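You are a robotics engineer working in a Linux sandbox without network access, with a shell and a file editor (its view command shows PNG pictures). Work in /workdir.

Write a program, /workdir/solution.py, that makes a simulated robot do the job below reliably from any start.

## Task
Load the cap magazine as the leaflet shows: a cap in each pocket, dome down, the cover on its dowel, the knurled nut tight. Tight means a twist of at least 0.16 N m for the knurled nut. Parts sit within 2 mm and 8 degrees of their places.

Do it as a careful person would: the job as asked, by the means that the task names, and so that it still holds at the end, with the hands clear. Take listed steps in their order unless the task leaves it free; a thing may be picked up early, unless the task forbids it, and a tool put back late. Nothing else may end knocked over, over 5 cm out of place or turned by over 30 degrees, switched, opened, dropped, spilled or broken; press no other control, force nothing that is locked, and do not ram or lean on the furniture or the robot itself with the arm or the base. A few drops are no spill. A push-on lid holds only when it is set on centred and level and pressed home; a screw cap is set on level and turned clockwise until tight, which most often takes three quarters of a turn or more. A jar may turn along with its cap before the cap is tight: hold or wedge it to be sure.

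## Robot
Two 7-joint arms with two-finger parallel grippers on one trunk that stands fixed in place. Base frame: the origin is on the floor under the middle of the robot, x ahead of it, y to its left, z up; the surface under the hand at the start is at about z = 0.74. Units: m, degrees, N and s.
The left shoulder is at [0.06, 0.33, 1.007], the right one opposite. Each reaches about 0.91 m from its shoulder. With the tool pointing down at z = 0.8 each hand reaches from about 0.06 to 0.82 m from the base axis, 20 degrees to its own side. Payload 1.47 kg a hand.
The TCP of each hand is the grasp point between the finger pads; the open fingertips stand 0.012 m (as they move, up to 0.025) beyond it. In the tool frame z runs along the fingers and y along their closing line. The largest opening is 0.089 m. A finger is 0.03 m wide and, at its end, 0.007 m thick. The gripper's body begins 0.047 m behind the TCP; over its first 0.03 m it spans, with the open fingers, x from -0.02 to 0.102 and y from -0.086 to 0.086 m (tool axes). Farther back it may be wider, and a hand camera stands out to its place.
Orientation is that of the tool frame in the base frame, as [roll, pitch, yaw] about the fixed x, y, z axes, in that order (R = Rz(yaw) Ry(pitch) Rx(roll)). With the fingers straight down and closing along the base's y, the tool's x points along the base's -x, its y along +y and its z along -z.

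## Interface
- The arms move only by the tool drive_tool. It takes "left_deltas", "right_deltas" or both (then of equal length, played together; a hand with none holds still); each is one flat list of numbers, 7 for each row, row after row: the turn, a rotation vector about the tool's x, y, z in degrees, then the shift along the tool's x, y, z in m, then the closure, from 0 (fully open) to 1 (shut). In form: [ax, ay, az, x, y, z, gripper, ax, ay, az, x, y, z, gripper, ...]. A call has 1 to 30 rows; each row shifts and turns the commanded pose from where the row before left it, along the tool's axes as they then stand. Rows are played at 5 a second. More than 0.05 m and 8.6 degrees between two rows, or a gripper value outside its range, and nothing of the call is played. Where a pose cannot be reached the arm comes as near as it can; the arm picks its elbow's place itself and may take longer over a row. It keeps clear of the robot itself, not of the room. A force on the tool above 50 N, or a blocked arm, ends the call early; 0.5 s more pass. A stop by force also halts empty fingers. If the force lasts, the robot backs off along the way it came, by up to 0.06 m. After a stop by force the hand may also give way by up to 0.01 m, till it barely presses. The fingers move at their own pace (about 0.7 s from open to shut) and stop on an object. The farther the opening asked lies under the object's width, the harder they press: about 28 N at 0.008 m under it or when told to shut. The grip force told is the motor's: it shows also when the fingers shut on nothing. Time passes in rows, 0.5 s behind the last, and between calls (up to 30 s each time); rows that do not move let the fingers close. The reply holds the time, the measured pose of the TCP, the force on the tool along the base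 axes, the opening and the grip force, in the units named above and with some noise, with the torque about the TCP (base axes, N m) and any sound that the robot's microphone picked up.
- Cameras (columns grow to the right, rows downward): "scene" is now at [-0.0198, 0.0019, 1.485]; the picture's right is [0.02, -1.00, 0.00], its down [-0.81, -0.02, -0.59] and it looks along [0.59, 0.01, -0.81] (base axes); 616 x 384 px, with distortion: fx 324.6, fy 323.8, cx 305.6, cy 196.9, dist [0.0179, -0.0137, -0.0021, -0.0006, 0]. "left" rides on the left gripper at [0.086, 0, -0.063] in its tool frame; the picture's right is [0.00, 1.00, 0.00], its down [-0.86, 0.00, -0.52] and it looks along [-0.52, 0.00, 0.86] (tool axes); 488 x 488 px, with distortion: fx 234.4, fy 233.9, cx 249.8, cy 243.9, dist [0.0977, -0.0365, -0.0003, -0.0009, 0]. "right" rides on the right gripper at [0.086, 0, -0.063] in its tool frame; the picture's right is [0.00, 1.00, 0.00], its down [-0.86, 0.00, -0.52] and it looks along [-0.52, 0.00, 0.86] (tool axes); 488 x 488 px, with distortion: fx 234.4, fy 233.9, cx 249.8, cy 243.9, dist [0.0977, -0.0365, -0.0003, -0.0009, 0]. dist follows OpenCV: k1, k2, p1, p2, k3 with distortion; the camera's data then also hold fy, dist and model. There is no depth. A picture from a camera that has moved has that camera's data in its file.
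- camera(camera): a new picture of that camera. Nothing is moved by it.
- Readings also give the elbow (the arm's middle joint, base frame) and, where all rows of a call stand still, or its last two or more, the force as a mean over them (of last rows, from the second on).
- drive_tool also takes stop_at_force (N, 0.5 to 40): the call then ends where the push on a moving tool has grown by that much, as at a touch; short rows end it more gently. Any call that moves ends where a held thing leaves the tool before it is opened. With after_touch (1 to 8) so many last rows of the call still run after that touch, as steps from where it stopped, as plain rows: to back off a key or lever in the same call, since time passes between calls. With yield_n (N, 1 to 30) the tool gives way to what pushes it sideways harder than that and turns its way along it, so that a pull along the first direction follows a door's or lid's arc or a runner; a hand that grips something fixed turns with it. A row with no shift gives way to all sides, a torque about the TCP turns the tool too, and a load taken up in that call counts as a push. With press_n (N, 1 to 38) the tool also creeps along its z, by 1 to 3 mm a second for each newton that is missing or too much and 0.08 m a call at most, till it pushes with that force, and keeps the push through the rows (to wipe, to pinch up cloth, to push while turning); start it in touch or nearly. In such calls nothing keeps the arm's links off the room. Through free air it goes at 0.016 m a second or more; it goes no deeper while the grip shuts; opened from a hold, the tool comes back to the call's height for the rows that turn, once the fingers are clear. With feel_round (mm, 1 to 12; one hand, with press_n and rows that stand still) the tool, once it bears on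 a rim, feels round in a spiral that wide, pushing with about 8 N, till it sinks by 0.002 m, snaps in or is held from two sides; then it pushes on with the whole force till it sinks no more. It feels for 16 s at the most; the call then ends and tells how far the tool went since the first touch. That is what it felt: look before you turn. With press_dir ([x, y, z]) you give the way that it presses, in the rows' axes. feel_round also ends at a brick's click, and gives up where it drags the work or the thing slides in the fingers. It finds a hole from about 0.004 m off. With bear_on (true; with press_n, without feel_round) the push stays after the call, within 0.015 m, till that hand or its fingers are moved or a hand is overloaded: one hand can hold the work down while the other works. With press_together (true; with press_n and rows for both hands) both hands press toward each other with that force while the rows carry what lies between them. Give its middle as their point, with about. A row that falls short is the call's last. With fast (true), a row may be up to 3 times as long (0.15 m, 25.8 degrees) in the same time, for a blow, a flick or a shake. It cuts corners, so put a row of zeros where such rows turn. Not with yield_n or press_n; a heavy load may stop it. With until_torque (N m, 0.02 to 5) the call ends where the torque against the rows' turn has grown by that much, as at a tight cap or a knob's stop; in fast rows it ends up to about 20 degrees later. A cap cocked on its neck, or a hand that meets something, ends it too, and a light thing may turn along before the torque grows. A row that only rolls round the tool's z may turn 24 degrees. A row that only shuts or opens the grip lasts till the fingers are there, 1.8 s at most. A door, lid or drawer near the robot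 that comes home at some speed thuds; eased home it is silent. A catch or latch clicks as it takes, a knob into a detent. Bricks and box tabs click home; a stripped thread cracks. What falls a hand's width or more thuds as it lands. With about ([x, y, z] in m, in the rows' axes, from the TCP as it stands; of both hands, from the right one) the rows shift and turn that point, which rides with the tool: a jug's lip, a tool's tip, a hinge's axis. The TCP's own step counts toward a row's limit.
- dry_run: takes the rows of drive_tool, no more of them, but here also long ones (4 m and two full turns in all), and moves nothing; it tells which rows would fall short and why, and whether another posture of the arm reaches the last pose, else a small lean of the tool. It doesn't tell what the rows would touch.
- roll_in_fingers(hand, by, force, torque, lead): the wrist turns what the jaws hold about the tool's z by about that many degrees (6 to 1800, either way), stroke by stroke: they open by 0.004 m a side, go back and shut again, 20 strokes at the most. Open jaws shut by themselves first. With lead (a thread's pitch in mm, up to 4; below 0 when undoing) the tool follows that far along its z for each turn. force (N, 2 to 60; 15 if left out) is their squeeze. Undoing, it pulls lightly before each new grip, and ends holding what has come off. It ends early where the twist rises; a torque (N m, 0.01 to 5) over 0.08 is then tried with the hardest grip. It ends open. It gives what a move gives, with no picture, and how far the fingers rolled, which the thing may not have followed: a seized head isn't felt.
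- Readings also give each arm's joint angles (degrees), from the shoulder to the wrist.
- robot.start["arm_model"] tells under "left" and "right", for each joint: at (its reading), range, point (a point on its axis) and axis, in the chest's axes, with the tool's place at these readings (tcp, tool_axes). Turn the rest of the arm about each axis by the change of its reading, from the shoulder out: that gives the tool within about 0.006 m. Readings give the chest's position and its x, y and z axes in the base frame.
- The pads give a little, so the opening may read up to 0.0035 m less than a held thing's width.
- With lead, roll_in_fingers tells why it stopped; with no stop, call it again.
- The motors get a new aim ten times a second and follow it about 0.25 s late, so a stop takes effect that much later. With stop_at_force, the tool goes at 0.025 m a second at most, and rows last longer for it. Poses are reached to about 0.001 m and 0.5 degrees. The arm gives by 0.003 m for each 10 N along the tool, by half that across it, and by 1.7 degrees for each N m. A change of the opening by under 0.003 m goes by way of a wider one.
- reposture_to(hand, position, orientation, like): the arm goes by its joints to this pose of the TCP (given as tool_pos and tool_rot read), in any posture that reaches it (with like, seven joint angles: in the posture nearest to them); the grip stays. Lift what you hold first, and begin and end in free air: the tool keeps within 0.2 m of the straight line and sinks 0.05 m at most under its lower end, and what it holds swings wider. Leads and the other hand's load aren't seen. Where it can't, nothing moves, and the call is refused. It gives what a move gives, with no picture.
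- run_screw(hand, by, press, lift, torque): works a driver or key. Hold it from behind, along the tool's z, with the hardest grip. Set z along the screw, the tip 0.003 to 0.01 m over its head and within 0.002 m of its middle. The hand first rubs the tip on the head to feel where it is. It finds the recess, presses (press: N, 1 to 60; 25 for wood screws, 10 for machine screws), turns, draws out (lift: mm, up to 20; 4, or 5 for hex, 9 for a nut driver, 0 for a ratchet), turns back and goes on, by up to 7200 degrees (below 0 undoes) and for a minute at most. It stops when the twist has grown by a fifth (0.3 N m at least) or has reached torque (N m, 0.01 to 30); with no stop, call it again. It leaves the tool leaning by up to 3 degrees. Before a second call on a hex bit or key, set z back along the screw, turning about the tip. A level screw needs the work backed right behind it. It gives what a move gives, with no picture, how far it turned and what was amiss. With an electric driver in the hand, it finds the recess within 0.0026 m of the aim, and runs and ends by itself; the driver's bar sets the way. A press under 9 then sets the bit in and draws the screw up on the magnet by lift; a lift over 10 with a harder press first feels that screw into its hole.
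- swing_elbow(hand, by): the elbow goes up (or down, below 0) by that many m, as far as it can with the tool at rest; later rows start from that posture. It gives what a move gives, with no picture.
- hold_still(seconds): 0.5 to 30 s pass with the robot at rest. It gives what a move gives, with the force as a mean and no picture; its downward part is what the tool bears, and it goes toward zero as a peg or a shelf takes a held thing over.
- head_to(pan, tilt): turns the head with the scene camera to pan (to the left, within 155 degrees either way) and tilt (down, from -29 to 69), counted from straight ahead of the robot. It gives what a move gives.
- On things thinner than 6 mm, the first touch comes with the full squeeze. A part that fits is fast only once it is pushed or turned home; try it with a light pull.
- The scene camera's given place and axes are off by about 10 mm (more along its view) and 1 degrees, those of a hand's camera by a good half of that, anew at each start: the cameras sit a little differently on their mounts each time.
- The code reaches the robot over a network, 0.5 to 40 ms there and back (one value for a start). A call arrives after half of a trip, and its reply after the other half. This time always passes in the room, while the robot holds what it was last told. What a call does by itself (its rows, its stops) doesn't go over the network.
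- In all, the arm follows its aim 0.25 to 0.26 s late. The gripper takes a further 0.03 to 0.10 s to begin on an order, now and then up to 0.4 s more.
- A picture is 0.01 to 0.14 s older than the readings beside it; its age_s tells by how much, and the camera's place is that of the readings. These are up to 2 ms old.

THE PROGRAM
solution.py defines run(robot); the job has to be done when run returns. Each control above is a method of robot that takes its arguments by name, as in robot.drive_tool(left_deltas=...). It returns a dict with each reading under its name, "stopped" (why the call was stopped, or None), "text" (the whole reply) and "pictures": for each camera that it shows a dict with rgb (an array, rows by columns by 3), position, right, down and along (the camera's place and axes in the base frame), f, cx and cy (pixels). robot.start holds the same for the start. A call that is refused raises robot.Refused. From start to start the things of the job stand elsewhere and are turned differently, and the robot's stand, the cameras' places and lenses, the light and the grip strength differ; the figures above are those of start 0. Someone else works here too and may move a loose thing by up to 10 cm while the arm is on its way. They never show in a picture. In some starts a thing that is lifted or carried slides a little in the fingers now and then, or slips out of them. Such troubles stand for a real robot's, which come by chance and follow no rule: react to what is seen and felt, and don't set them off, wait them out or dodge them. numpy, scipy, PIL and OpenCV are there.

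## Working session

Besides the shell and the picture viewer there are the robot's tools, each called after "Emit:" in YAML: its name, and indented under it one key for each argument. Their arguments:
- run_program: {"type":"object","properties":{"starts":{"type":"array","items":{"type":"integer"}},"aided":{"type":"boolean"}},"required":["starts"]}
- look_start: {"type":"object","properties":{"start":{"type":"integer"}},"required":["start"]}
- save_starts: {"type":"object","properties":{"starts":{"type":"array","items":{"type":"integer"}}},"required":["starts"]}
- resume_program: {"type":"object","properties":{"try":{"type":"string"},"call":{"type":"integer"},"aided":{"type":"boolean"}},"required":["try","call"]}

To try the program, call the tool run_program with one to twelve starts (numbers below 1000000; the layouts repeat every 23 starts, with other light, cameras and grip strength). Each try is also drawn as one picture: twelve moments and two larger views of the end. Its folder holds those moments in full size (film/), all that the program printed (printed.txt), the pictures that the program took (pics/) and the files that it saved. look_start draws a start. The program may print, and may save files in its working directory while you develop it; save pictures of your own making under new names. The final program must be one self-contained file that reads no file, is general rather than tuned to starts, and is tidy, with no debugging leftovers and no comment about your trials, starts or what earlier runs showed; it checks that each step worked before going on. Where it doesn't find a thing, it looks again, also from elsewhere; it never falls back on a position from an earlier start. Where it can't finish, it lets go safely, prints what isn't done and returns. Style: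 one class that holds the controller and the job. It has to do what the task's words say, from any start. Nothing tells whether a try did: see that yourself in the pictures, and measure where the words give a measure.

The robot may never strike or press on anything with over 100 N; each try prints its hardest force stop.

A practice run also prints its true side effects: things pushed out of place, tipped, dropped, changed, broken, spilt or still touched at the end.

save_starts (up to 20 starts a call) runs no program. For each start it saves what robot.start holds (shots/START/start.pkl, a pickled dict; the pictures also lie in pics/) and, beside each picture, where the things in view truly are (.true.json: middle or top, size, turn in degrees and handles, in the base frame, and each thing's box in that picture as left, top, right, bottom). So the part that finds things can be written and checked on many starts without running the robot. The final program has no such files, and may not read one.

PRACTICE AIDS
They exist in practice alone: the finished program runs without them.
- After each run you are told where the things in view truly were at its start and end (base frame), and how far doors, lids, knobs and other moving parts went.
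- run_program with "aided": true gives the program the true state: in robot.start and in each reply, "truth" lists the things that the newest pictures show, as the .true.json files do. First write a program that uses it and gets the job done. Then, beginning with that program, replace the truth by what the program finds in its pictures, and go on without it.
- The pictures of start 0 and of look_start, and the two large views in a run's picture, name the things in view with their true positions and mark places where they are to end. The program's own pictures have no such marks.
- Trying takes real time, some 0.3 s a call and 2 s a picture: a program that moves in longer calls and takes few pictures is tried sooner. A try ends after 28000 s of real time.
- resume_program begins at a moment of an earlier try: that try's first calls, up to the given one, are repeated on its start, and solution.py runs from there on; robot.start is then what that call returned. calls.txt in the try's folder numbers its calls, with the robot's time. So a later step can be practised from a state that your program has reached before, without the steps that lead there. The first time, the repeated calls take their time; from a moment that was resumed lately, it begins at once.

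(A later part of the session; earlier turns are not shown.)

```bash
cd /workdir; grep '^mv' runs/005_start0/printed.txt | sed -e 's/None F.*t / t /' -e 's/  */ /g' | cut -c1-150
```

```text
mv r [ 0.42 -0.4 1.05] err [2.4 0.9 1.5] [ 0.1 -0. 0. ] t 2.3 [66.4, -47.1, -53.1, 121.6, -35.9, 90.9, -156.5]
mv l [0.5 0.1 0.95] err [1.1 0.6 0.7] [ 0. 0.1 -0.1] t 3.4 [26.1, 6.2, 1.4, 112.3, -0.1, 61.7, -152.4]
mv l [ 0.593 -0.004 0.9 ] err [-0.4 -0.1 0. ] [ 0. 0. -0.1] t 5.5 [29.5, 34.5, 3.6, 80.2, -2.2, 65.4, -146.6]
mv l [ 0.593 -0.004 0.9 ] err [-0.4 -1. -1.1] [ 0. -0. -0.] t 7.3 [29.6, 34.7, 3.6, 80.1, -2.2, 65.3, -146.5]
mv l [ 0.593 -0.004 0.9 ] err [-0.4 -1. -1. ] [ 0. -0. -0.] t 8.4 [29.6, 34.7, 3.6, 80.1, -2.2, 65.3, -146.5]
mv l [ 0.5935 -0.004 0.9 ] err [-0.9 -1. -1. ] [ 0. -0. -0.] t 9.1 [29.6, 34.7, 3.6, 80.1, -2.2, 65.3, -146.5]
mv l [ 0.594 -0.004 0.9 ] err [-0.3 -0.2 0. ] [ 0. 0. -0.1] t 9.8 [29.5, 34.7, 3.6, 79.9, -2.2, 65.5, -146.6]
mv l [ 0.594 -0.003 0.9 ] err [-0.6 0.1 -0.1] [ 0. 0. -0.1] t 10.6 [29.4, 34.6, 3.6, 80.1, -2.2, 65.4, -146.7]
mv l [ 0.593 -0.004 0.9 ] err [-0.7 -0.2 -0.2] [ 0. -0. -0.] t 11.3 [29.5, 34.5, 3.6, 80.2, -2.2, 65.4, -146.6]
mv l [ 0.593 -0.004 0.902] err [ 0.4 -0.1 0.2] [ 0. 0. -0.1] t 12.0 [29.4, 34.6, 3.6, 79.7, -2.2, 65.8, -146.6]
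mv l [ 0.593 -0.004 0.9 ] err [ 0.2 0.9 -0.3] [ 0. 0. -0.1] t 12.7 [29.3, 34.6, 3.6, 80.1, -2.3, 65.4, -146.7]
mv l [ 0.623 -0.004 0.9 ] err [-0.8 1.2 -0.8] [ 0. 0.1 -0. ] t 13.6 [28.3, 40.4, 3.6, 70.6, -2.4, 69.1, -148.1]
mv l [ 0.593 -0.004 0.9 ] err [ 0.7 -0.5 -1.5] [ 0. -0.1 0. ] t 14.4 [29.0, 34.8, 4.2, 80.0, -2.6, 65.3, -146.4]
mv l [0.593 0.026 0.9 ] err [-1.6 0.2 -1.3] [ 0.1 -0. 0. ] t 15.1 [26.5, 31.0, 4.2, 86.0, -2.3, 63.1, -148.9]
mv l [ 0.593 -0.004 0.9 ] err [-0.7 3.3 -1.5] [-0.2 0. -0.2] t 15.8 [30.3, 34.2, 2.3, 80.8, -1.6, 65.1, -147.0]
mv l [ 0.593 -0.004 0.9 ] err [-1.5 1. -0.6] [ 0. -0. -0.] t 16.8 [30.3, 34.2, 2.4, 80.7, -1.5, 65.1, -147.0]
mv l [ 0.593 -0.004 0.86 ] err [-1.2 -0.4 0.4] [ 0. -0. -0.] t 17.9 [30.1, 36.7, 2.8, 83.3, -1.9, 60.1, -146.7]
mv l [ 0.593 -0.004 0.9 ] err [-0.2 0.6 0.9] [ 0.2 0.1 -0.1] t 19.8 [34.9, 34.3, -4.0, 80.3, 2.6, 65.3, -104.4]
mv l [ 0.593 -0.004 0.86 ] err [-0.1 0. 0.7] [ 0.1 0.1 -0. ] t 21.0 [34.6, 36.7, -3.5, 83.3, 2.5, 60.1, -104.4]
mv l [ 0.593 -0.004 0.9 ] err [ 0.3 -0.1 0.1] [ 0.2 -0.1 0.1] t 22.9 [41.6, 35.2, -13.1, 79.9, 8.1, 65.7, -62.5]
mv l [ 0.593 -0.004 0.86 ] err [-0.3 -1.2 0.1] [ 0.1 -0.1 0.1] t 24.1 [41.3, 37.4, -12.3, 82.9, 8.4, 60.5, -62.7]
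mv l [ 0.593 -0.004 0.9 ] err [-1.1 -0.6 0.5] [ 0.1 0.1 -0.1] t 26.0 [48.1, 36.1, -22.0, 80.1, 13.9, 66.3, -20.6]
mv l [ 0.593 -0.004 0.86 ] err [-0.3 -1.4 0.9] [ 0.1 0.1 -0. ] t 27.1 [47.6, 38.5, -20.9, 82.8, 14.6, 61.3, -21.1]
mv l [ 0.593 -0.004 0.9 ] err [-0.1 0. 0.9] [-0.2 0.2 0. ] t 29.0 [52.4, 37.4, -28.4, 79.9, 18.3, 67.0, 21.7]
mv l [ 0.593 -0.004 0.86 ] err [-0.9 0. 1.2] [0. 0. 0.1] t 30.2 [53.3, 40.2, -29.1, 82.6, 20.7, 62.6, 20.3]
mv l [ 0.593 -0.004 0.9 ] err [0. 0.2 1.8] [-0.3 -0. 0.1] t 32.1 [57.9, 39.6, -36.9, 79.5, 24.3, 68.6, 63.5]
mv l [ 0.593 -0.004 0.86 ] err [ 1. -1.4 0.9] [ 0. -0. 0.1] t 33.2 [57.2, 42.4, -35.2, 81.7, 25.6, 64.0, 62.7]
mv l [ 0.593 -0.004 0.9 ] err [-0.7 -0.3 0.8] [ 0.2 -0.2 0.1] t 35.2 [62.5, 42.7, -44.9, 78.8, 30.7, 70.9, 105.3]
mv l [ 0.593 -0.004 0.86 ] err [-0.5 -0.7 1.3] [ 0.2 -0.2 0.1] t 36.3 [62.2, 45.0, -43.1, 81.5, 32.2, 66.2, 104.2]
mv l [ 0.593 -0.004 0.9 ] err [-0.4 -0.5 0.9] [-0.2 -0.1 -0.2] t 38.2 [67.0, 46.2, -52.8, 78.3, 36.8, 73.1, 147.6]
mv l [ 0.593 -0.004 0.86 ] err [-0.1 -0.5 0.9] [-0.2 -0.1 -0.1] t 39.4 [66.7, 48.5, -50.8, 81.2, 38.5, 68.4, 146.4]
mv l [ 0.593 -0.004 0.9 ] err [-0.9 -0.6 1.2] [ 0.2 -0.1 0. ] t 41.1 [62.6, 42.9, -45.1, 78.6, 30.8, 71.2, 105.4]
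mv l [0.593 0.046 0.87 ] err [-1.2 0.7 2.1] [-0.13 0.1 -0.09] t 42.4 [55.0, 32.0, -39.2, 99.5, 47.3, 56.7, 84.0]
mv l [ 0.593 -0.044 0.88 ] err [-0.8 2.5 1.5] [-0.12 -1.3 -0.18] t 44.4 [52.0, 70.2, -43.8, 27.9, 20.5, 101.6, 121.4]
mv l [ 0.593 -0.004 0.9 ] err [-1.5 2. -0.6] [-1.3 0.2 0.2] t 47.5 [52.5, 36.5, -28.7, 81.7, 19.5, 65.8, 20.5]
mv l [ 0.643 -0.004 0.87 ] err [-15.5 1.9 6.5] [-1.28 5. 0.44] t 49.4 [30.9, 68.7, -17.6, 23.9, 23.7, 101.6, 24.3]
mv l [ 0.553 -0.004 0.88 ] err [-14.2 2.9 -0.5] [-1.13 5.01 -0.64] t 52.3 [87.7, 23.8, -51.3, 123.5, -2.0, 17.4, 44.9]
mv l [ 0.593 -0.004 0.9 ] err [-16.3 3.3 1.9] [4.9 1.5 0.04] t 55.4 [43.8, 27.8, -13.2, 92.5, 5.7, 55.6, -60.7]
mv l [ 0.593 -0.054 0.87 ] err [-14.4 3. 4.1] [ 4.8 1.2 -2.04] t 56.9 [51.5, 49.5, -16.2, 61.2, -5.4, 79.0, -47.5]
mv l [0.593 0.036 0.88 ] err [-14.5 3.6 1.8] [4.61 1.51 2.18] t 58.8 [24.8, 20.6, -1.3, 110.2, 37.1, 39.6, -94.5]
mv l [ 0.593 -0.004 0.92 ] err [-17.5 5. 2.5] [5.2 1.3 0.04] t 60.2 [41.6, 25.9, -10.4, 91.5, 3.4, 57.9, -59.3]
mv l [0.369 0.114 0.92 ] err [-16.7 3.1 -20.2] [5.3 1.51 0.13] t 62.1 [47.4, -19.6, -10.4, 149.5, -7.8, 45.0, -47.4]
mv l [0.369 0.114 0.82 ] err [ -8.5 1.6 -19.2] [5.1 1.31 0.14] t 63.4 [47.2, -2.8, -11.5, 153.7, -5.9, 24.2, -49.2]
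mv l [0.369 0.114 0.82 ] err [ -8.5 1.4 -19.5] [-1.39 5.2 -0.04] t 66.5 [41.8, -2.7, -5.9, 153.8, -5.4, 23.9, 40.7]
mv l [0.369 0.114 0.82 ] err [ -8.3 0.4 -19.6] [-5. -1.19 -0.15] t 69.7 [36.6, -2.4, -0.6, 153.4, -4.9, 24.4, 130.6]
mv l [0.369 0.114 0.82 ] err [ -8.1 0.9 -19.3] [-1.32 4.91 -0.46] t 72.8 [30.6, -4.1, 3.5, 157.5, -88.2, 14.9, 119.1]
mv l [0.399 0.114 0.81 ] err [ -7.4 0.8 -17.2] [-1.47 5.1 0.16] t 74.8 [37.7, 12.1, -8.6, 132.5, 13.7, 48.8, 18.9]
mv l [0.369 0.114 0.92 ] err [-16.8 5.4 -20. ] [-1.4 5.1 0.06] t 76.1 [40.1, -19.6, -3.4, 149.6, -4.3, 45.1, 39.7]
mv l [0.525 0.385 0.92 ] err [-17.3 4.5 -13.6] [ 4.8 1.3 -0.05] t 79.1 [39.2, -3.2, -47.2, 131.2, -0.6, 46.4, -97.6]
mv l [0.525 0.385 0.82 ] err [ -9.4 4.2 -11.9] [ 5. 1.19 -0.15] t 80.4 [38.2, 15.2, -45.4, 134.1, 23.8, 32.4, -115.4]
mv l [0.525 0.385 0.82 ] err [ -8.6 2. -12. ] [-1.5 5. 0.07] t 83.5 [53.4, 22.4, -60.7, 132.7, 37.2, 36.8, -34.9]
mv l [0.525 0.385 0.82 ] err [ -9.6 1.7 -12.1] [-5. -1.1 0.05] t 86.7 [64.8, 36.2, -73.8, 131.0, 54.2, 46.4, 44.2]
mv l [0.525 0.385 0.82 ] err [-10.3 0.9 -12.6] [-1.23 5.01 -0.64] t 90.5 [43.8, 13.0, -42.4, 141.3, 99.6, 7.8, -92.8]
mv l [0.555 0.385 0.81 ] err [ -8.9 1.8 -10.8] [-1.17 4.8 0.15] t 92.5 [37.4, 40.5, -51.6, 105.3, 31.5, 67.7, -28.2]
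mv l [0.525 0.385 0.92 ] err [-18.1 2.9 -12. ] [-1.19 4.8 -0.25] t 94.7 [98.0, 8.6, -107.4, 131.1, 13.7, 47.7, -17.9]
mv l [0.582 0.125 0.92 ] err [-18. 4.6 -0.8] [-4.9 -1.08 -0.45] t 97.6 [86.1, 38.2, -77.4, 107.7, 42.1, 63.6, 84.3]
mv l [0.582 0.125 0.81 ] err [-7.5 1.2 1.6] [-4.9 -1.19 -0.15] t 98.9 [76.9, 46.5, -63.9, 109.7, 52.8, 53.2, 78.5]
mv l [0.582 0.125 0.81 ] err [-7.5 1.1 1.6] [-4.9 -1.19 -0.15] t 100.1 [77.0, 46.5, -63.9, 109.7, 52.8, 53.2, 78.5]
mv l [0.582 0.125 0.81 ] err [-7.5 1.1 1.6] [-4.9 -1.19 -0.15] t 101.2 [77.0, 46.5, -63.9, 109.7, 52.8, 53.2, 78.5]
mv l [0.582 0.125 0.81 ] err [-7.5 1.1 1.6] [-4.9 -1.19 -0.15] t 102.3 [77.0, 46.5, -63.9, 109.7, 52.8, 53.2, 78.5]
mv l [0.582 0.125 0.81 ] err [-7.6 1.1 1.6] [-4.9 -1.19 -0.15] t 103.4 [77.0, 46.5, -63.9, 109.7, 52.8, 53.2, 78.5]
mv l [0.582 0.125 0.81 ] err [-7.6 1.1 1.6] [-4.9 -1.19 -0.15] t 104.5 [77.0, 46.5, -63.9, 109.7, 52.8, 53.2, 78.5]
mv l [0.582 0.125 0.81 ] err [-7.6 1.1 1.6] [-4.9 -1.19 -0.15] t 105.7 [77.0, 46.5, -63.9, 109.7, 52.8, 53.2, 78.5]
mv l [0.582 0.125 0.81 ] err [-7.6 1.1 1.6] [-4.9 -1.19 -0.15] t 107.0 [77.0, 46.5, -63.9, 109.7, 52.8, 53.2, 78.5]
```

```bash
cd /workdir; cat > tmp/vis.py <<'EOF'
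import numpy as np, cv2, pickle
from scipy.spatial.transform import Rotation as Rot
def load(run): return pickle.load(open(f'/workdir/runs/{run}/log.pkl','rb'))
def sheet(ims, cols, path, scale=1):
    ims=[cv2.resize(np.ascontiguousarray(i),None,fx=scale,fy=scale,interpolation=cv2.INTER_CUBIC if scale>1 else cv2.INTER_AREA) if scale!=1 else i for i in ims]
    H=max(i.shape[0] for i in ims); W=max(i.shape[1] for i in ims)
    ims=[np.pad(i,((0,H-i.shape[0]),(0,W-i.shape[1]),(0,0))) for i in ims]
    while len(ims)%cols: ims.append(np.zeros_like(ims[0]))
    cv2.imwrite(path,np.vstack([np.hstack(ims[i:i+cols]) for i in range(0,len(ims),cols)])[:,:,::-1])
EOF
python3 -c "
import sys; sys.path.insert(0,'tmp')
from vis import *
L=load('005_start0')
for l in L[::4]:
    p=l['pic']; r=l['read']; R=Rot.from_euler('xyz',r['left_tool_rot'],degrees=True)
    C=np.array([p['right'],p['down'],p['along']]).T
    print(l['name'], np.round(R.inv().apply(p['position']-np.array(r['left_tool_pos']))*1000,2), np.round(Rot.from_matrix(R.inv().as_matrix()@C).as_euler('xyz',degrees=True),2))
sheet([L[i]['pic']['rgb'] for i in (0,2,5,7,8,11,17,18,19,33,34,35)],4,'tmp/a.png',0.8)
"
```

```text
base [ 86.9   0.5 -64. ] [-3.121e+01 -2.000e-02  8.986e+01]
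base [ 85.69   0.73 -64.05] [-3.110e+01 -1.000e-02  8.988e+01]
base [ 85.52  -0.48 -64.1 ] [-3.107e+01 -1.000e-02  8.997e+01]
base [ 86.68  -1.17 -63.9 ] [-31.19   0.1   89.89]
base [ 86.45  -0.71 -64.37] [-3.115e+01  6.000e-02  8.993e+01]
base [ 85.23   0.88 -63.96] [-3.111e+01 -5.000e-02  8.994e+01]
rotor [ 86.79  -0.85 -64.25] [-31.15   0.09  89.91]
cover [ 85.53  -0.92 -64.34] [-3.111e+01  1.000e-02  8.990e+01]
cap [ 86.69  -0.67 -64.12] [-3.116e+01  4.000e-02  8.987e+01]
```

View /workdir/tmp/a.png

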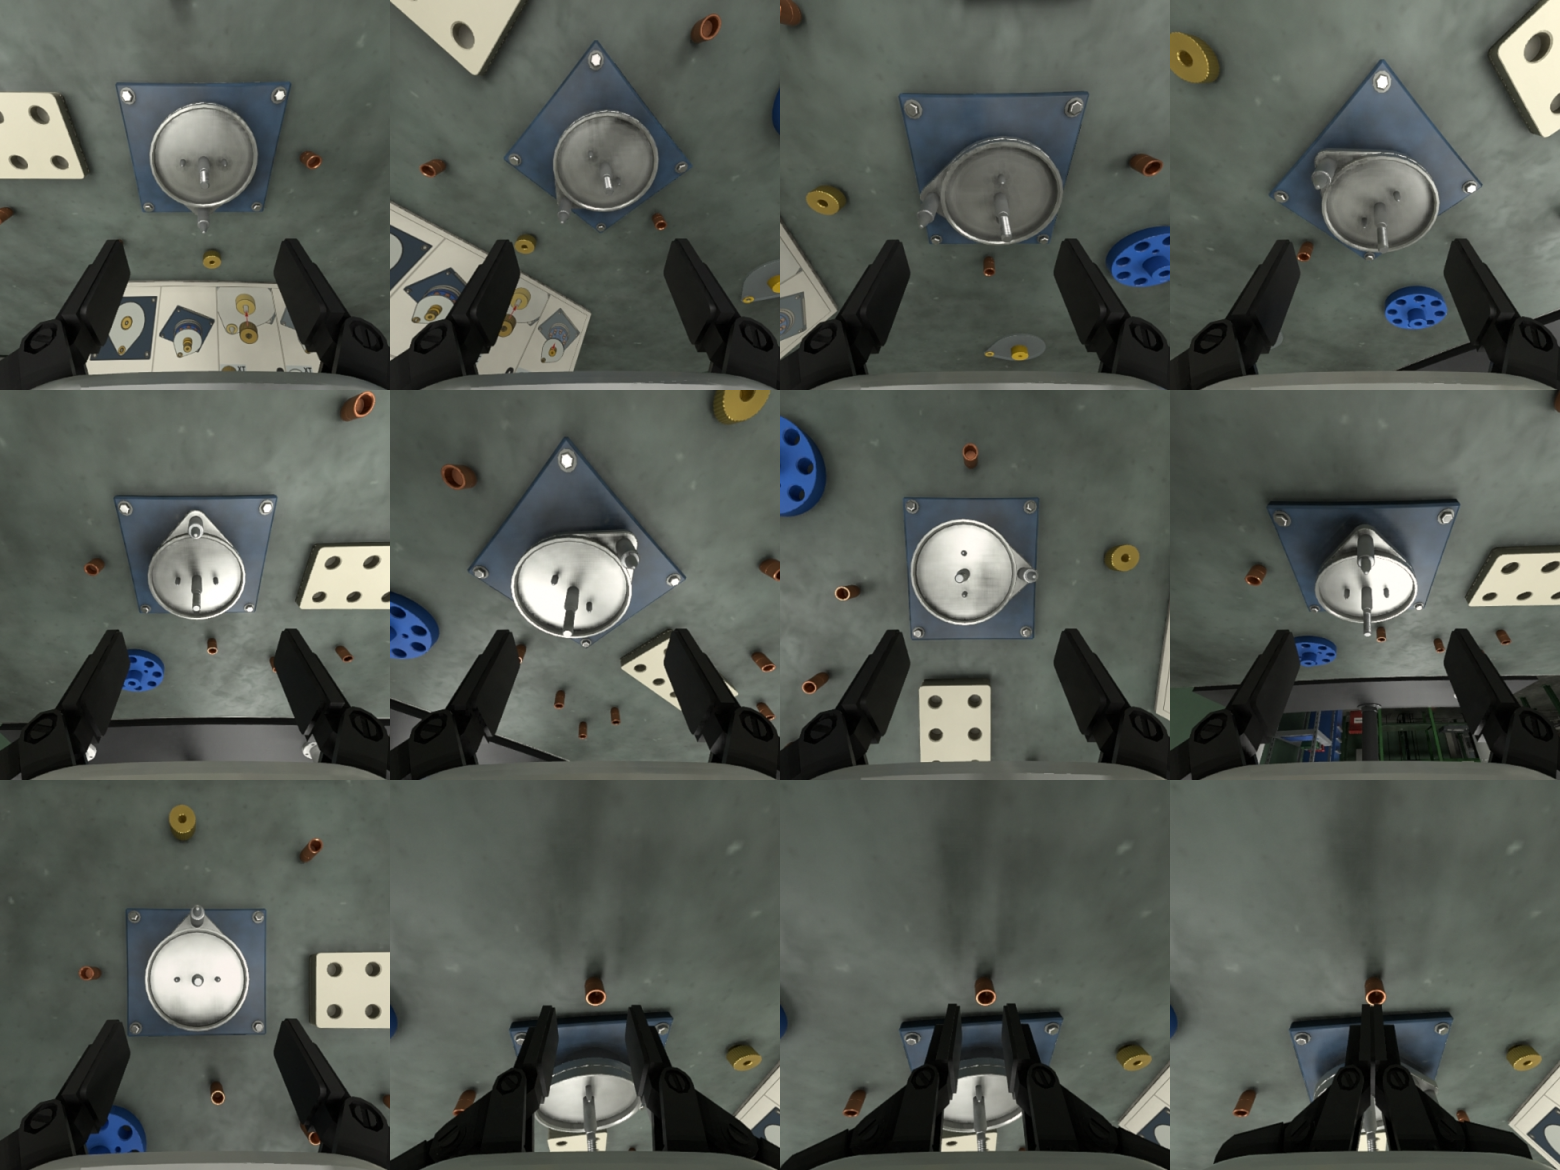

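```bash
cd /workdir; cat > tmp/eng.py <<'EOF'
import numpy as np, cv2
from scipy.spatial.transform import Rotation as Rot
from scipy.optimize import least_squares
from scipy.ndimage import map_coordinates, gaussian_filter1d

def campose(pic, he):
    C = np.array([pic['right'], pic['down'], pic['along']], float).T
    u, _, vt = np.linalg.svd(C); C = u @ vt
    return np.array(pic['position']) + C @ he[:3], C @ Rot.from_rotvec(he[3:6]).as_matrix()
def proj(pic, he, P):
    o, C = campose(pic, he)
    q = (np.atleast_2d(P) - o) @ C
    x, y = q[:, 0] / q[:, 2], q[:, 1] / q[:, 2]
    k1, k2, p1, p2, k3 = pic['dist']; r2 = x * x + y * y
    g = 1 + r2 * (k1 + r2 * (k2 + r2 * k3))
    return np.stack([pic['f'] * (x * g + 2 * p1 * x * y + p2 * (r2 + 2 * x * x)) + pic['cx'], pic['fy'] * (y * g + p1 * (r2 + 2 * y * y) + 2 * p2 * x * y) + pic['cy']], 1)
def rays(pic, he, uv):
    o, C = campose(pic, he)
    K = np.array([[pic['f'], 0, pic['cx']], [0, pic['fy'], pic['cy']], [0, 0, 1]])
    n = cv2.undistortPoints(np.array(uv, float).reshape(-1, 1, 2), K, np.array(pic['dist'], float)).reshape(-1, 2)
    return o, np.c_[n, np.ones(len(n))] @ C.T
def onplane(pic, he, uv, z):
    o, d = rays(pic, he, uv); return o + d * ((z - o[2]) / d[:, 2])[:, None]
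def ortho(pic, he, c, z, half, res=0.00025, yaw=0):
    n = int(2 * half / res); g = (np.arange(n) - (n - 1) / 2) * res
    a, b = np.meshgrid(-g, -g, indexing='ij')
    cs, sn = np.cos(yaw), np.sin(yaw)
    P = np.stack([c[0] + a * cs - b * sn, c[1] + a * sn + b * cs, np.full_like(a, z)], -1).reshape(-1, 3)
    uv = proj(pic, he, P).reshape(n, n, 2).astype(np.float32)
    return cv2.remap(pic['rgb'], uv[..., 0], uv[..., 1], cv2.INTER_CUBIC)
def search(img, uv, nrm, reach, least):
    # strongest fall of img along nrm
    s = np.arange(-reach - 2, reach + 2.01, 0.5)
    xy = uv[:, None, :] + s[None, :, None] * nrm[:, None, :]
    v = map_coordinates(img, [xy[..., 1], xy[..., 0]], order=1, mode='nearest')
    g = -gaussian_filter1d(v, 1.5, axis=1, order=1) * 2
    g = g[:, 3:-3]; s = s[3:-3]
    i = np.clip(g.argmax(1), 1, g.shape[1] - 2); k = np.arange(len(i))
    a, b, c = g[k, i - 1], g[k, i], g[k, i + 1]
    ok = (b >= a) & (b >= c) & (b > least)
    d = s[i] + 0.25 * (a - c) / np.minimum(a - 2 * b + c, -1e-9)
    return d, ok, b
def fit(x0, free, model, pics, feats, reaches, scale=None, verbose=False):
    # model(x, i) -> he, list of (P, outward N, visible, feature name, least)
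    x = np.array(x0, float); free = list(free)
    for reach in reaches:
        obs = []
        for i, pic in enumerate(pics):
            he, parts = model(x, i); o = []
            for P, T, vis, f, least in parts:
                uv = proj(pic, he, P); t = proj(pic, he, P + 1e-4 * T) - uv
                t /= np.linalg.norm(t, axis=1)[:, None]
                n = np.stack([-t[:, 1], t[:, 0]], 1)
                d, ok, st = search(feats[i][f], uv, n, reach, least)
                ok &= vis & (uv > 4).all(1) & (uv < 483).all(1)
                o.append((ok, (uv + n * d[:, None])[ok], n[ok]))
            obs.append(o)
        def res(y):
            xx = x.copy(); xx[free] = y; r = []
            for i, pic in enumerate(pics):
                he, parts = model(xx, i)
                P = np.vstack([p[0][o[0]] for p, o in zip(parts, obs[i])])
                r.append(((proj(pic, he, P) - np.vstack([o[1] for o in obs[i]])) * np.vstack([o[2] for o in obs[i]])).sum(1))
            return np.concatenate(r)
        sol = least_squares(res, x[free], loss='cauchy', f_scale=max(0.3, reach / 6), x_scale=1e-3, max_nfev=15)
        x[free] = sol.x
        if verbose: print(reach, len(sol.fun), np.median(np.abs(sol.fun)))
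    return x, obs, sol
def circle(c, r, z, n=48, sign=1):
    a = (np.arange(n) + .5) * 2 * np.pi / n
    U = np.stack([np.cos(a), np.sin(a), 0 * a], 1)
    return np.array([c[0], c[1], 0]) + U * r + np.outer(np.broadcast_to(z, n), [0, 0, 1]), sign * np.stack([-U[:, 1], U[:, 0], 0 * a], 1), U
def draw(pic, he, Ps, obs=None, box=None, k=3):
    im = cv2.resize(pic['rgb'], None, fx=k, fy=k, interpolation=cv2.INTER_CUBIC)
    for P in Ps:
        for u in proj(pic, he, P): cv2.circle(im, tuple(np.round((u + .5) * k - .5).astype(int)), 1, (255, 0, 0), -1)
    if obs:
        for o in obs:
            for u in o[1]: cv2.circle(im, tuple(np.round((u + .5) * k - .5).astype(int)), 1, (0, 255, 0), -1)
    if box is None:
        uv = proj(pic, he, np.vstack(Ps)); box = np.clip([*(uv.min(0) - 10), *(uv.max(0) + 10)], 0, 488).astype(int)
    return im[box[1] * k:box[3] * k, box[0] * k:box[2] * k]
EOF
cat > tmp/t1.py <<'EOF'
import sys; sys.path.insert(0,'tmp')
from vis import *; from eng import *
L=load('005_start0')
off=[]
for l in L:
    p=l['pic']; r=l['read']; R=Rot.from_euler('xyz',r['left_tool_rot'],degrees=True)
    m=np.median(p['rgb'][:290].reshape(-1,3),0)
    print(l['name'], np.round((p['position']-np.array(r['left_tool_pos'])-R.apply([.0862,-.0002,-.0632]))*1000,2), m, np.round(m/m[1],3)) if len(off)%3==0 else 0
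    off.append(0)
he=np.zeros(6)
sheet([ortho(L[i]['pic'],he,[.593,-.004],.75,.1,.0004) for i in (0,4,8,12,17,19)],3,'tmp/a.png')
EOF
python3 tmp/t1.py
```

```text
base [-0.7  0.7  0.8] [ 92. 100.  92.] [0.92 1.   0.92]
base [-0.79  0.84  0.95] [90. 97. 91.] [0.928 1.    0.938]
base [-0.84  0.4   0.95] [ 94. 102.  95.] [0.922 1.    0.931]
base [-0.7   0.35  0.8 ] [89. 96. 89.] [0.927 1.    0.927]
base [-0.97  0.48  0.7 ] [ 94. 101.  93.] [0.931 1.    0.921]
base [-0.47  0.77  0.85] [93. 99. 93.] [0.939 1.    0.939]
base [-0.82  0.35  0.89] [86. 93. 85.] [0.925 1.    0.914]
base [-1.28  0.63  0.93] [ 97. 104.  97.] [0.933 1.    0.933]
rotor [-0.74  0.61  0.98] [76. 82. 76.] [0.927 1.    0.927]
cover [-0.94  0.17  1.13] [85. 91. 81.] [0.934 1.    0.89 ]
cover [-0.63  0.13  0.89] [79. 86. 77.] [0.919 1.    0.895]
cap [-0.55  0.61  0.87] [84. 90. 82.] [0.933 1.    0.911]
```

View /workdir/tmp/a.png

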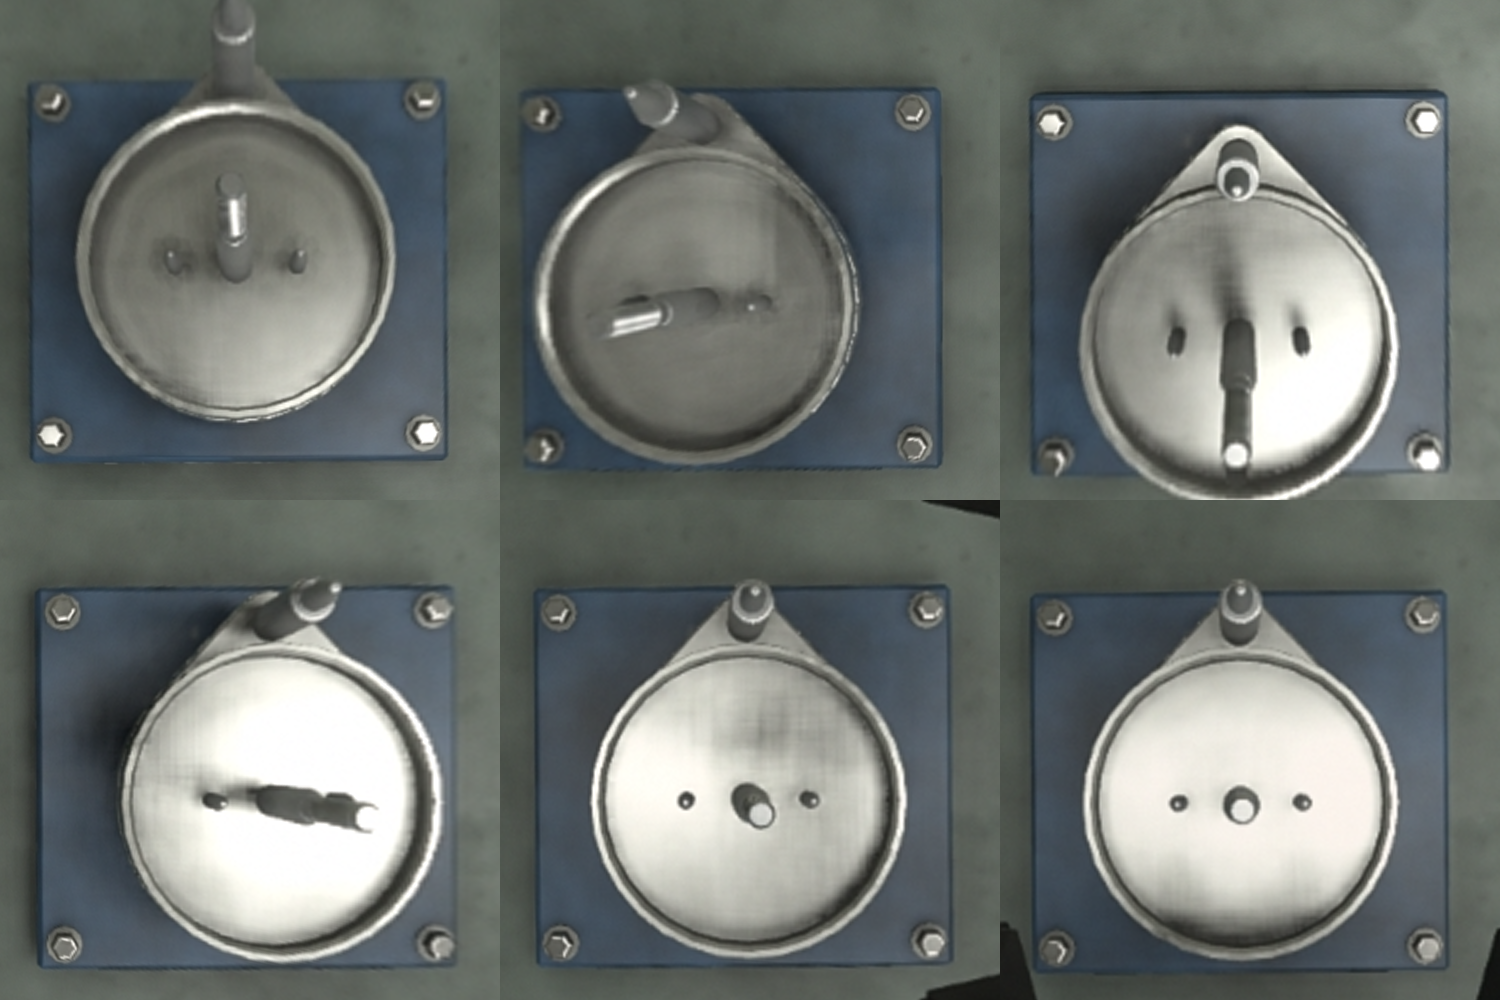

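```bash
cd /workdir; cat > tmp/t2.py <<'EOF'
import sys; sys.path.insert(0,'tmp')
from vis import *; from eng import *
np.set_printoptions(suppress=True,linewidth=200)
L=load('005_start0')
pics=[l['pic'] for l in L if l['name']=='base']
def F(p):
    a=p['rgb'].astype(np.float32)/np.array([.928,1,.925],np.float32)
    b=a[...,2]-a[...,0]
    return {'b':b,'nb':-b}
feats=[F(p) for p in pics]
# x: he6, cx,cy,yaw, ztop, zbot, hx,hy, dx,dy, rr, zr
def model(x,i):
    he=x[:6]; cx,cy,yaw,zt,zb,hx,hy,dx,dy,rr,zr=x[6:]
    o,_=campose(pics[i],he)
    R=Rot.from_euler('z',yaw).as_matrix(); c=np.array([cx,cy,0])
    parts=[]
    s=np.linspace(-.9,.9,24)[:,None]
    dish=c+R@np.array([dx,dy,0])
    for n,h,w in (((1,0,0),hx,hy),((0,1,0),hy,hx),((-1,0,0),hx,hy),((0,-1,0),hy,hx)):
        N=R@np.array(n); T=np.cross([0,0,1],N)
        facing=(o-c)@N>h
        P=c+N*h+s*T*w+[0,0,zb if facing else zt]
        q=P+(o-P)*((zr-P[:,2])/(o[2]-P[:,2]))[:,None]
        vis=(np.linalg.norm((q-dish)[:,:2],axis=1)>rr+.004)&(np.linalg.norm((q-dish-R@[.062,0,0])[:,:2],axis=1)>.022)
        if n[0]==-1 and facing: vis&=False
        parts.append((P,np.tile(T,(24,1)),vis,'b',3))
    P,T,U=circle(dish,rr,zr,48,-1)
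    q=(P+(o-P)*((zt-P[:,2])/(o[2]-P[:,2]))[:,None]-c)@R
    vis=(((o-P)*U).sum(1)<0)&(np.abs(q[:,0])<hx-.004)&(np.abs(q[:,1])<hy-.004)&((U@R)[:,0]<.7)
    parts.append((P,T,vis,'b',3))
    return he,parts
x0=[0]*6+[.601,.002,0,.75,.74,.076,.083,-.008,0,.055,.78]
x,obs,sol=fit(x0,[0,1,2,3,4,5,6,7,8],model,pics,feats,[14,8],verbose=True)
x,obs,sol=fit(x,range(17),model,pics,feats,[8,5,3,2,2],verbose=True)
print(np.round(x*1000,2))
cov=np.linalg.inv(sol.jac.T@sol.jac)*.2**2; print(np.round(np.sqrt(np.diag(cov))*1000,3))
k=0
for i,o in enumerate(obs):
    out=[]
    for p in o:
        n=p[0].sum(); out.append(round(float(np.median(sol.fun[k:k+n])),2) if n else None); k+=n
    print(i,out)
np.save('tmp/x0.npy',x)
sheet([draw(pics[i],x[:6],[p[0][p[2]] for p in model(x,i)[1]],obs[i],k=2) for i in (1,3,7,9,16,19)],3,'tmp/a.png')
EOF
python3 tmp/t2.py
```

```text
14 1315 0.9062049565751598
8 2045 0.34193131727011666
8 2059 0.16265871669383064
5 2092 0.1598020031842684
3 2065 0.15516347998005975
2 2075 0.15630500121134144
2 2075 0.15577457994350438
[ -1.48  -0.95  -5.65   1.71   3.94   3.92 581.71   0.39   3.97 751.04 750.37  77.57  85.    -7.44   0.19  55.59 782.59]
[0.074 0.069 0.154 0.27  0.37  0.6   0.012 0.011 0.68  0.051 0.074 0.062 0.067 0.024 0.016 0.048 0.069]
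0 [0.16, 0.13, None, 0.04, -0.04]
1 [0.1, -0.05, None, 0.21, -0.03]
2 [0.04, 0.22, 0.17, 0.01, -0.15]
3 [-0.04, -0.14, 0.12, 0.29, -0.02]
4 [0.41, -0.13, -0.06, -0.03, -0.05]
5 [0.5, -0.08, -0.12, -0.32, -0.06]
6 [0.06, 0.07, 0.05, 0.06, -0.16]
7 [-0.02, -0.06, 0.17, 0.05, -0.17]
8 [-0.44, 0.13, 0.24, -0.11, 0.09]
9 [-0.37, -0.02, 0.08, 0.04, -0.02]
10 [-0.18, -0.44, 0.02, 0.2, -0.24]
11 [-0.08, -0.15, -0.06, 0.05, -0.04]
12 [0.22, 0.01, -0.17, -0.03, 0.33]
13 [0.07, 0.37, -0.03, -0.13, 0.32]
14 [0.01, -0.02, 0.21, -0.13, 0.06]
15 [0.27, 0.18, -0.13, -0.18, 0.27]
16 [0.05, 0.04, -0.02, -0.5, None]
17 [0.04, -0.19, -0.08, -0.11, -0.04]
18 [-0.1, 0.15, -0.82, -0.07, 0.03]
19 [-0.03, -0.18, -0.21, -0.1, 0.08]
20 [0.3, -0.53, 0.05, 0.52, -0.2]
21 [0.17, 0.02, -0.12, -0.08, 0.02]
```

View /workdir/tmp/a.png

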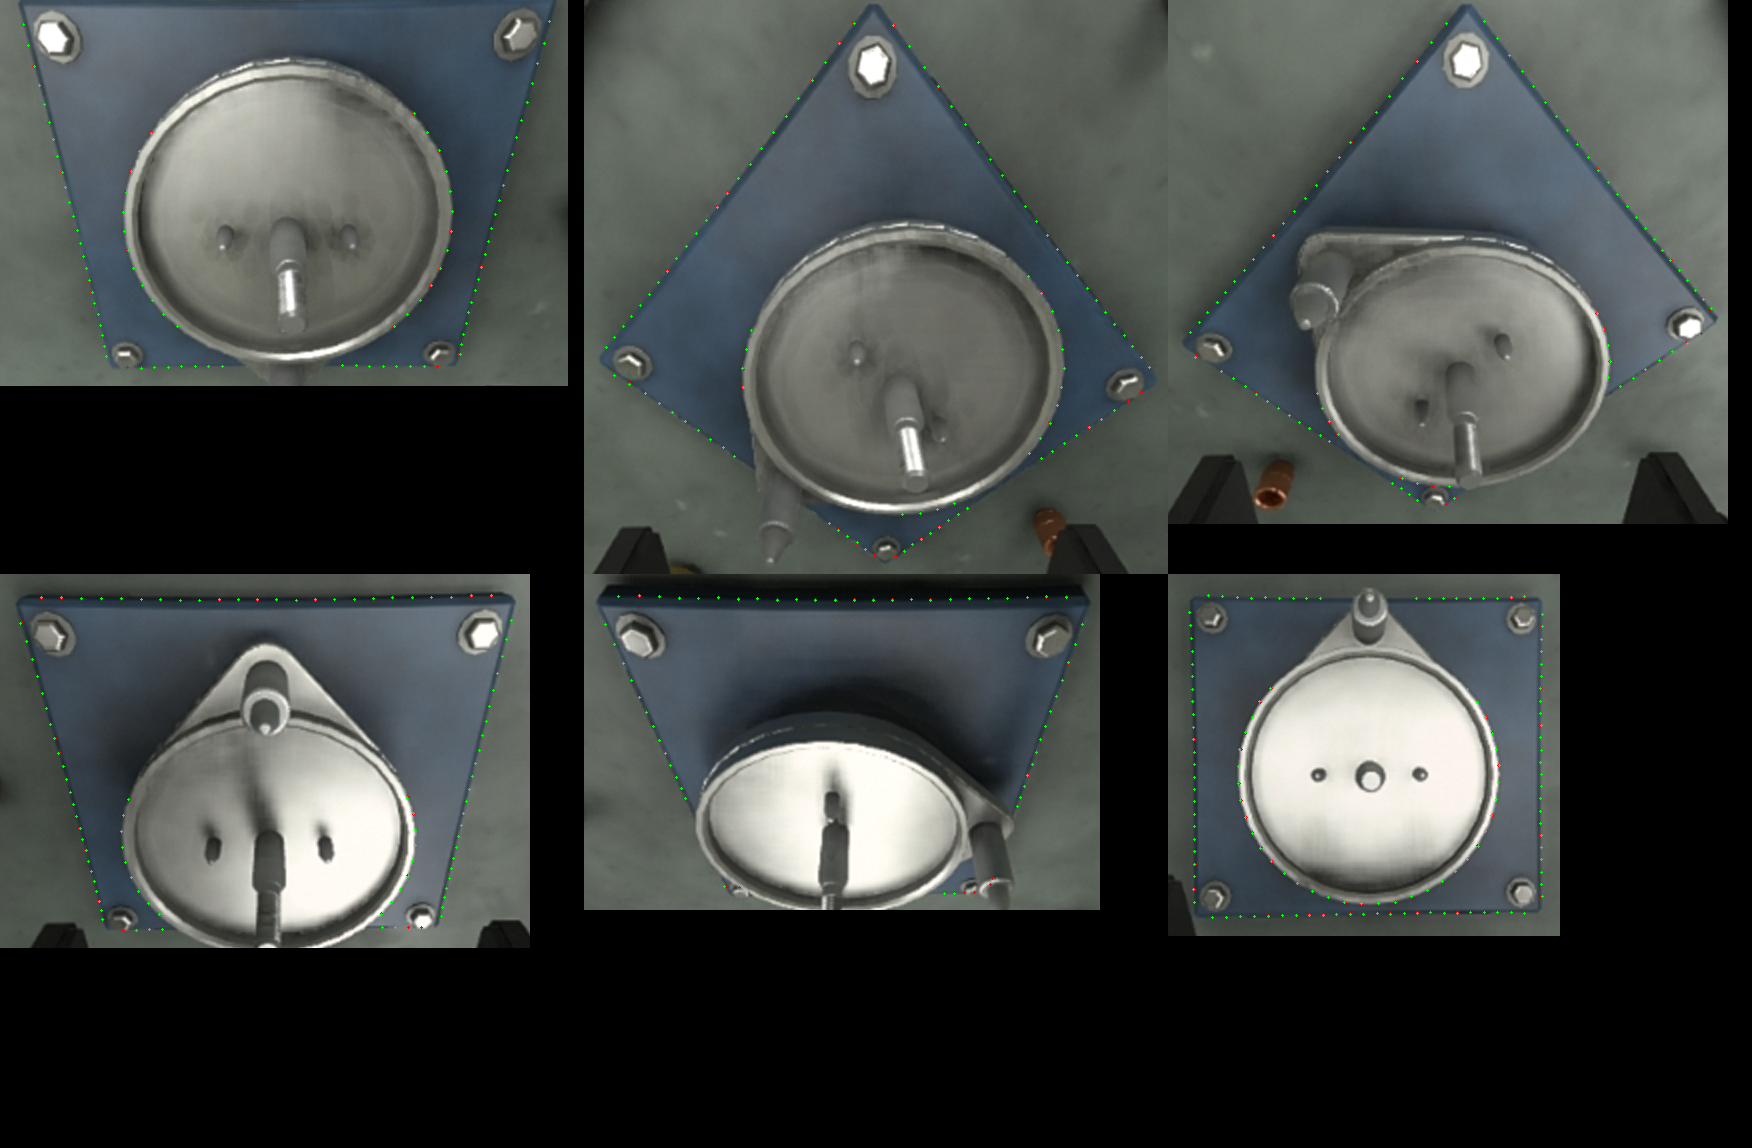

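```bash
cd /workdir; cat > tmp/t3.py <<'EOF'
import sys; sys.path.insert(0,'tmp')
from vis import *; from eng import *
he=np.load('tmp/x0.npy')[:6]
def side(pic,he,c,u,h0,h1,z0,z1,res=.00015):
    a=np.arange(h0,h1,res); z=np.arange(z1,z0,-res); A,Z=np.meshgrid(a,z)
    P=np.stack([c[0]+A*u[0],c[1]+A*u[1],Z],-1).reshape(-1,3)
    uv=proj(pic,he,P).reshape(*A.shape,2).astype(np.float32)
    im=cv2.remap(pic['rgb'],uv[...,0],uv[...,1],cv2.INTER_CUBIC)
    im=(255*(im/255.)**.75).astype(np.uint8)
    for zz in np.arange(np.ceil(z0*200)/200,z1,.005):
        y=int(round((z1-zz)/res)); im[y:y+1,::6]=(255,0,0); cv2.putText(im,f'{zz*1000:.0f}',(0,y-2),0,.4,(255,255,0))
    for h in np.arange(np.ceil(h0*200)/200,h1,.005):
        x=int(round((h-h0)/res)); im[::6,x:x+1]=(255,0,0)
        if round(h*1000)%10==0: cv2.putText(im,f'{h*1000:.0f}',(x,12),0,.4,(255,255,0))
    return im
if __name__=='__main__':
    L4=load('004_start0'); L=load('005_start0')
    c=[.57427,.00055]
    sheet([side(L4[7]['pic'],he,c,(0,1),-.03,.06,.76,.85),side(L[16]['pic'],he,c,(1,0),-.012,.078,.76,.85),side(L[18]['pic'],he,c,(0,1),-.03,.03,.76,.85)],3,'tmp/a.png')
EOF
python3 tmp/t3.py
```

```text
(no output)
```

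View /workdir/tmp/a.png

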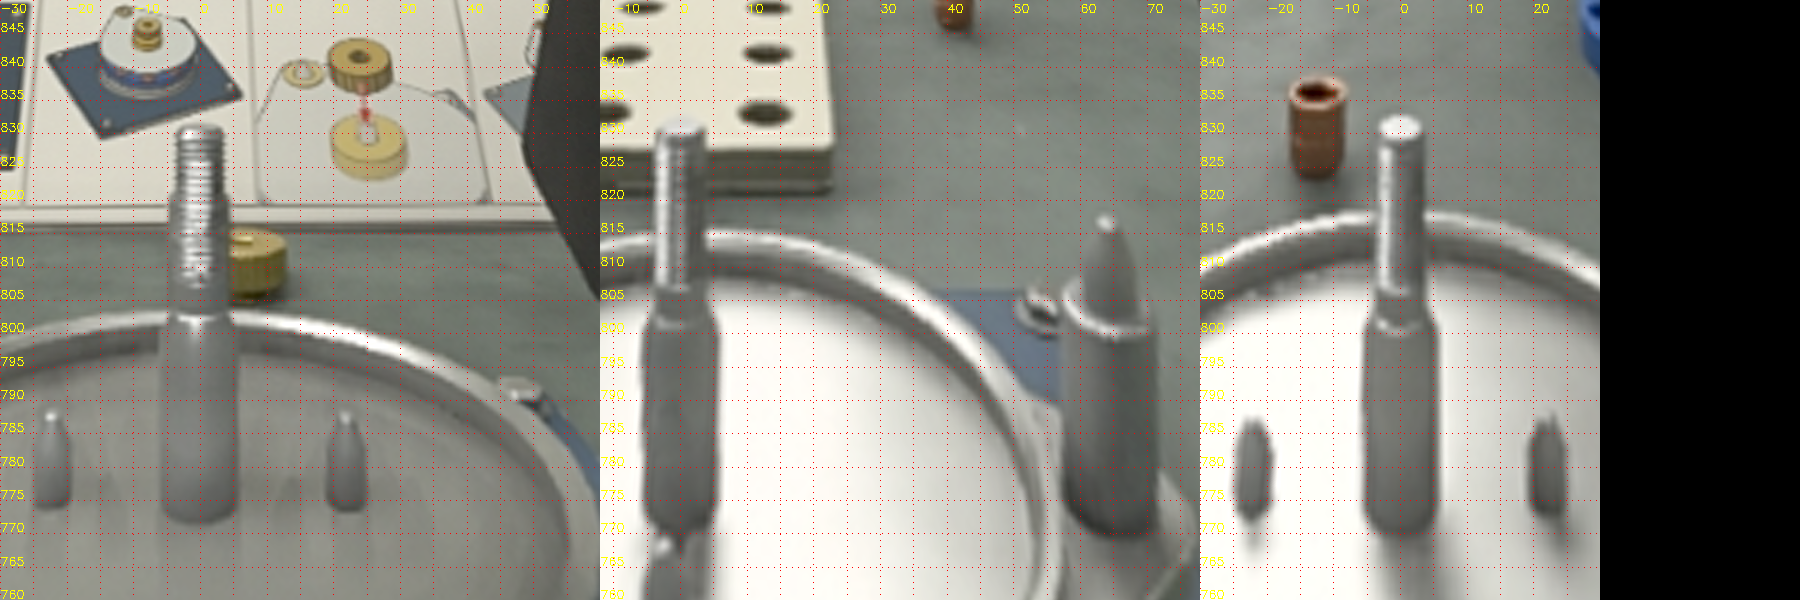

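```bash
cd /workdir; cat > tmp/t4.py <<'EOF'
import sys; sys.path.insert(0,'tmp')
from vis import *; from eng import *; from t3 import side
he=np.load('tmp/x0.npy')[:6]
L4=load('004_start0'); L=load('005_start0')
sheet([side(L4[9]['pic'],he,(.369,.114),(0,1),-.055,.055,.715,.79,.0002),side(L4[11]['pic'],he,(.525,.392),(0,1),-.055,.055,.715,.79,.0002),side(L4[7]['pic'],he,(.582,.125),(0,1),-.02,.02,.715,.79,.0002),
 ortho(L4[8]['pic'],he,(.369,.114),.754,.055,.0002),ortho(L4[10]['pic'],he,(.533,.392),.744,.0715,.00026),side(L4[4]['pic'],he,(.756,.016),(0,1),-.02,.02,.715,.79,.0002)],3,'tmp/a.png')
EOF
python3 tmp/t4.py
```

```text
(no output)
```

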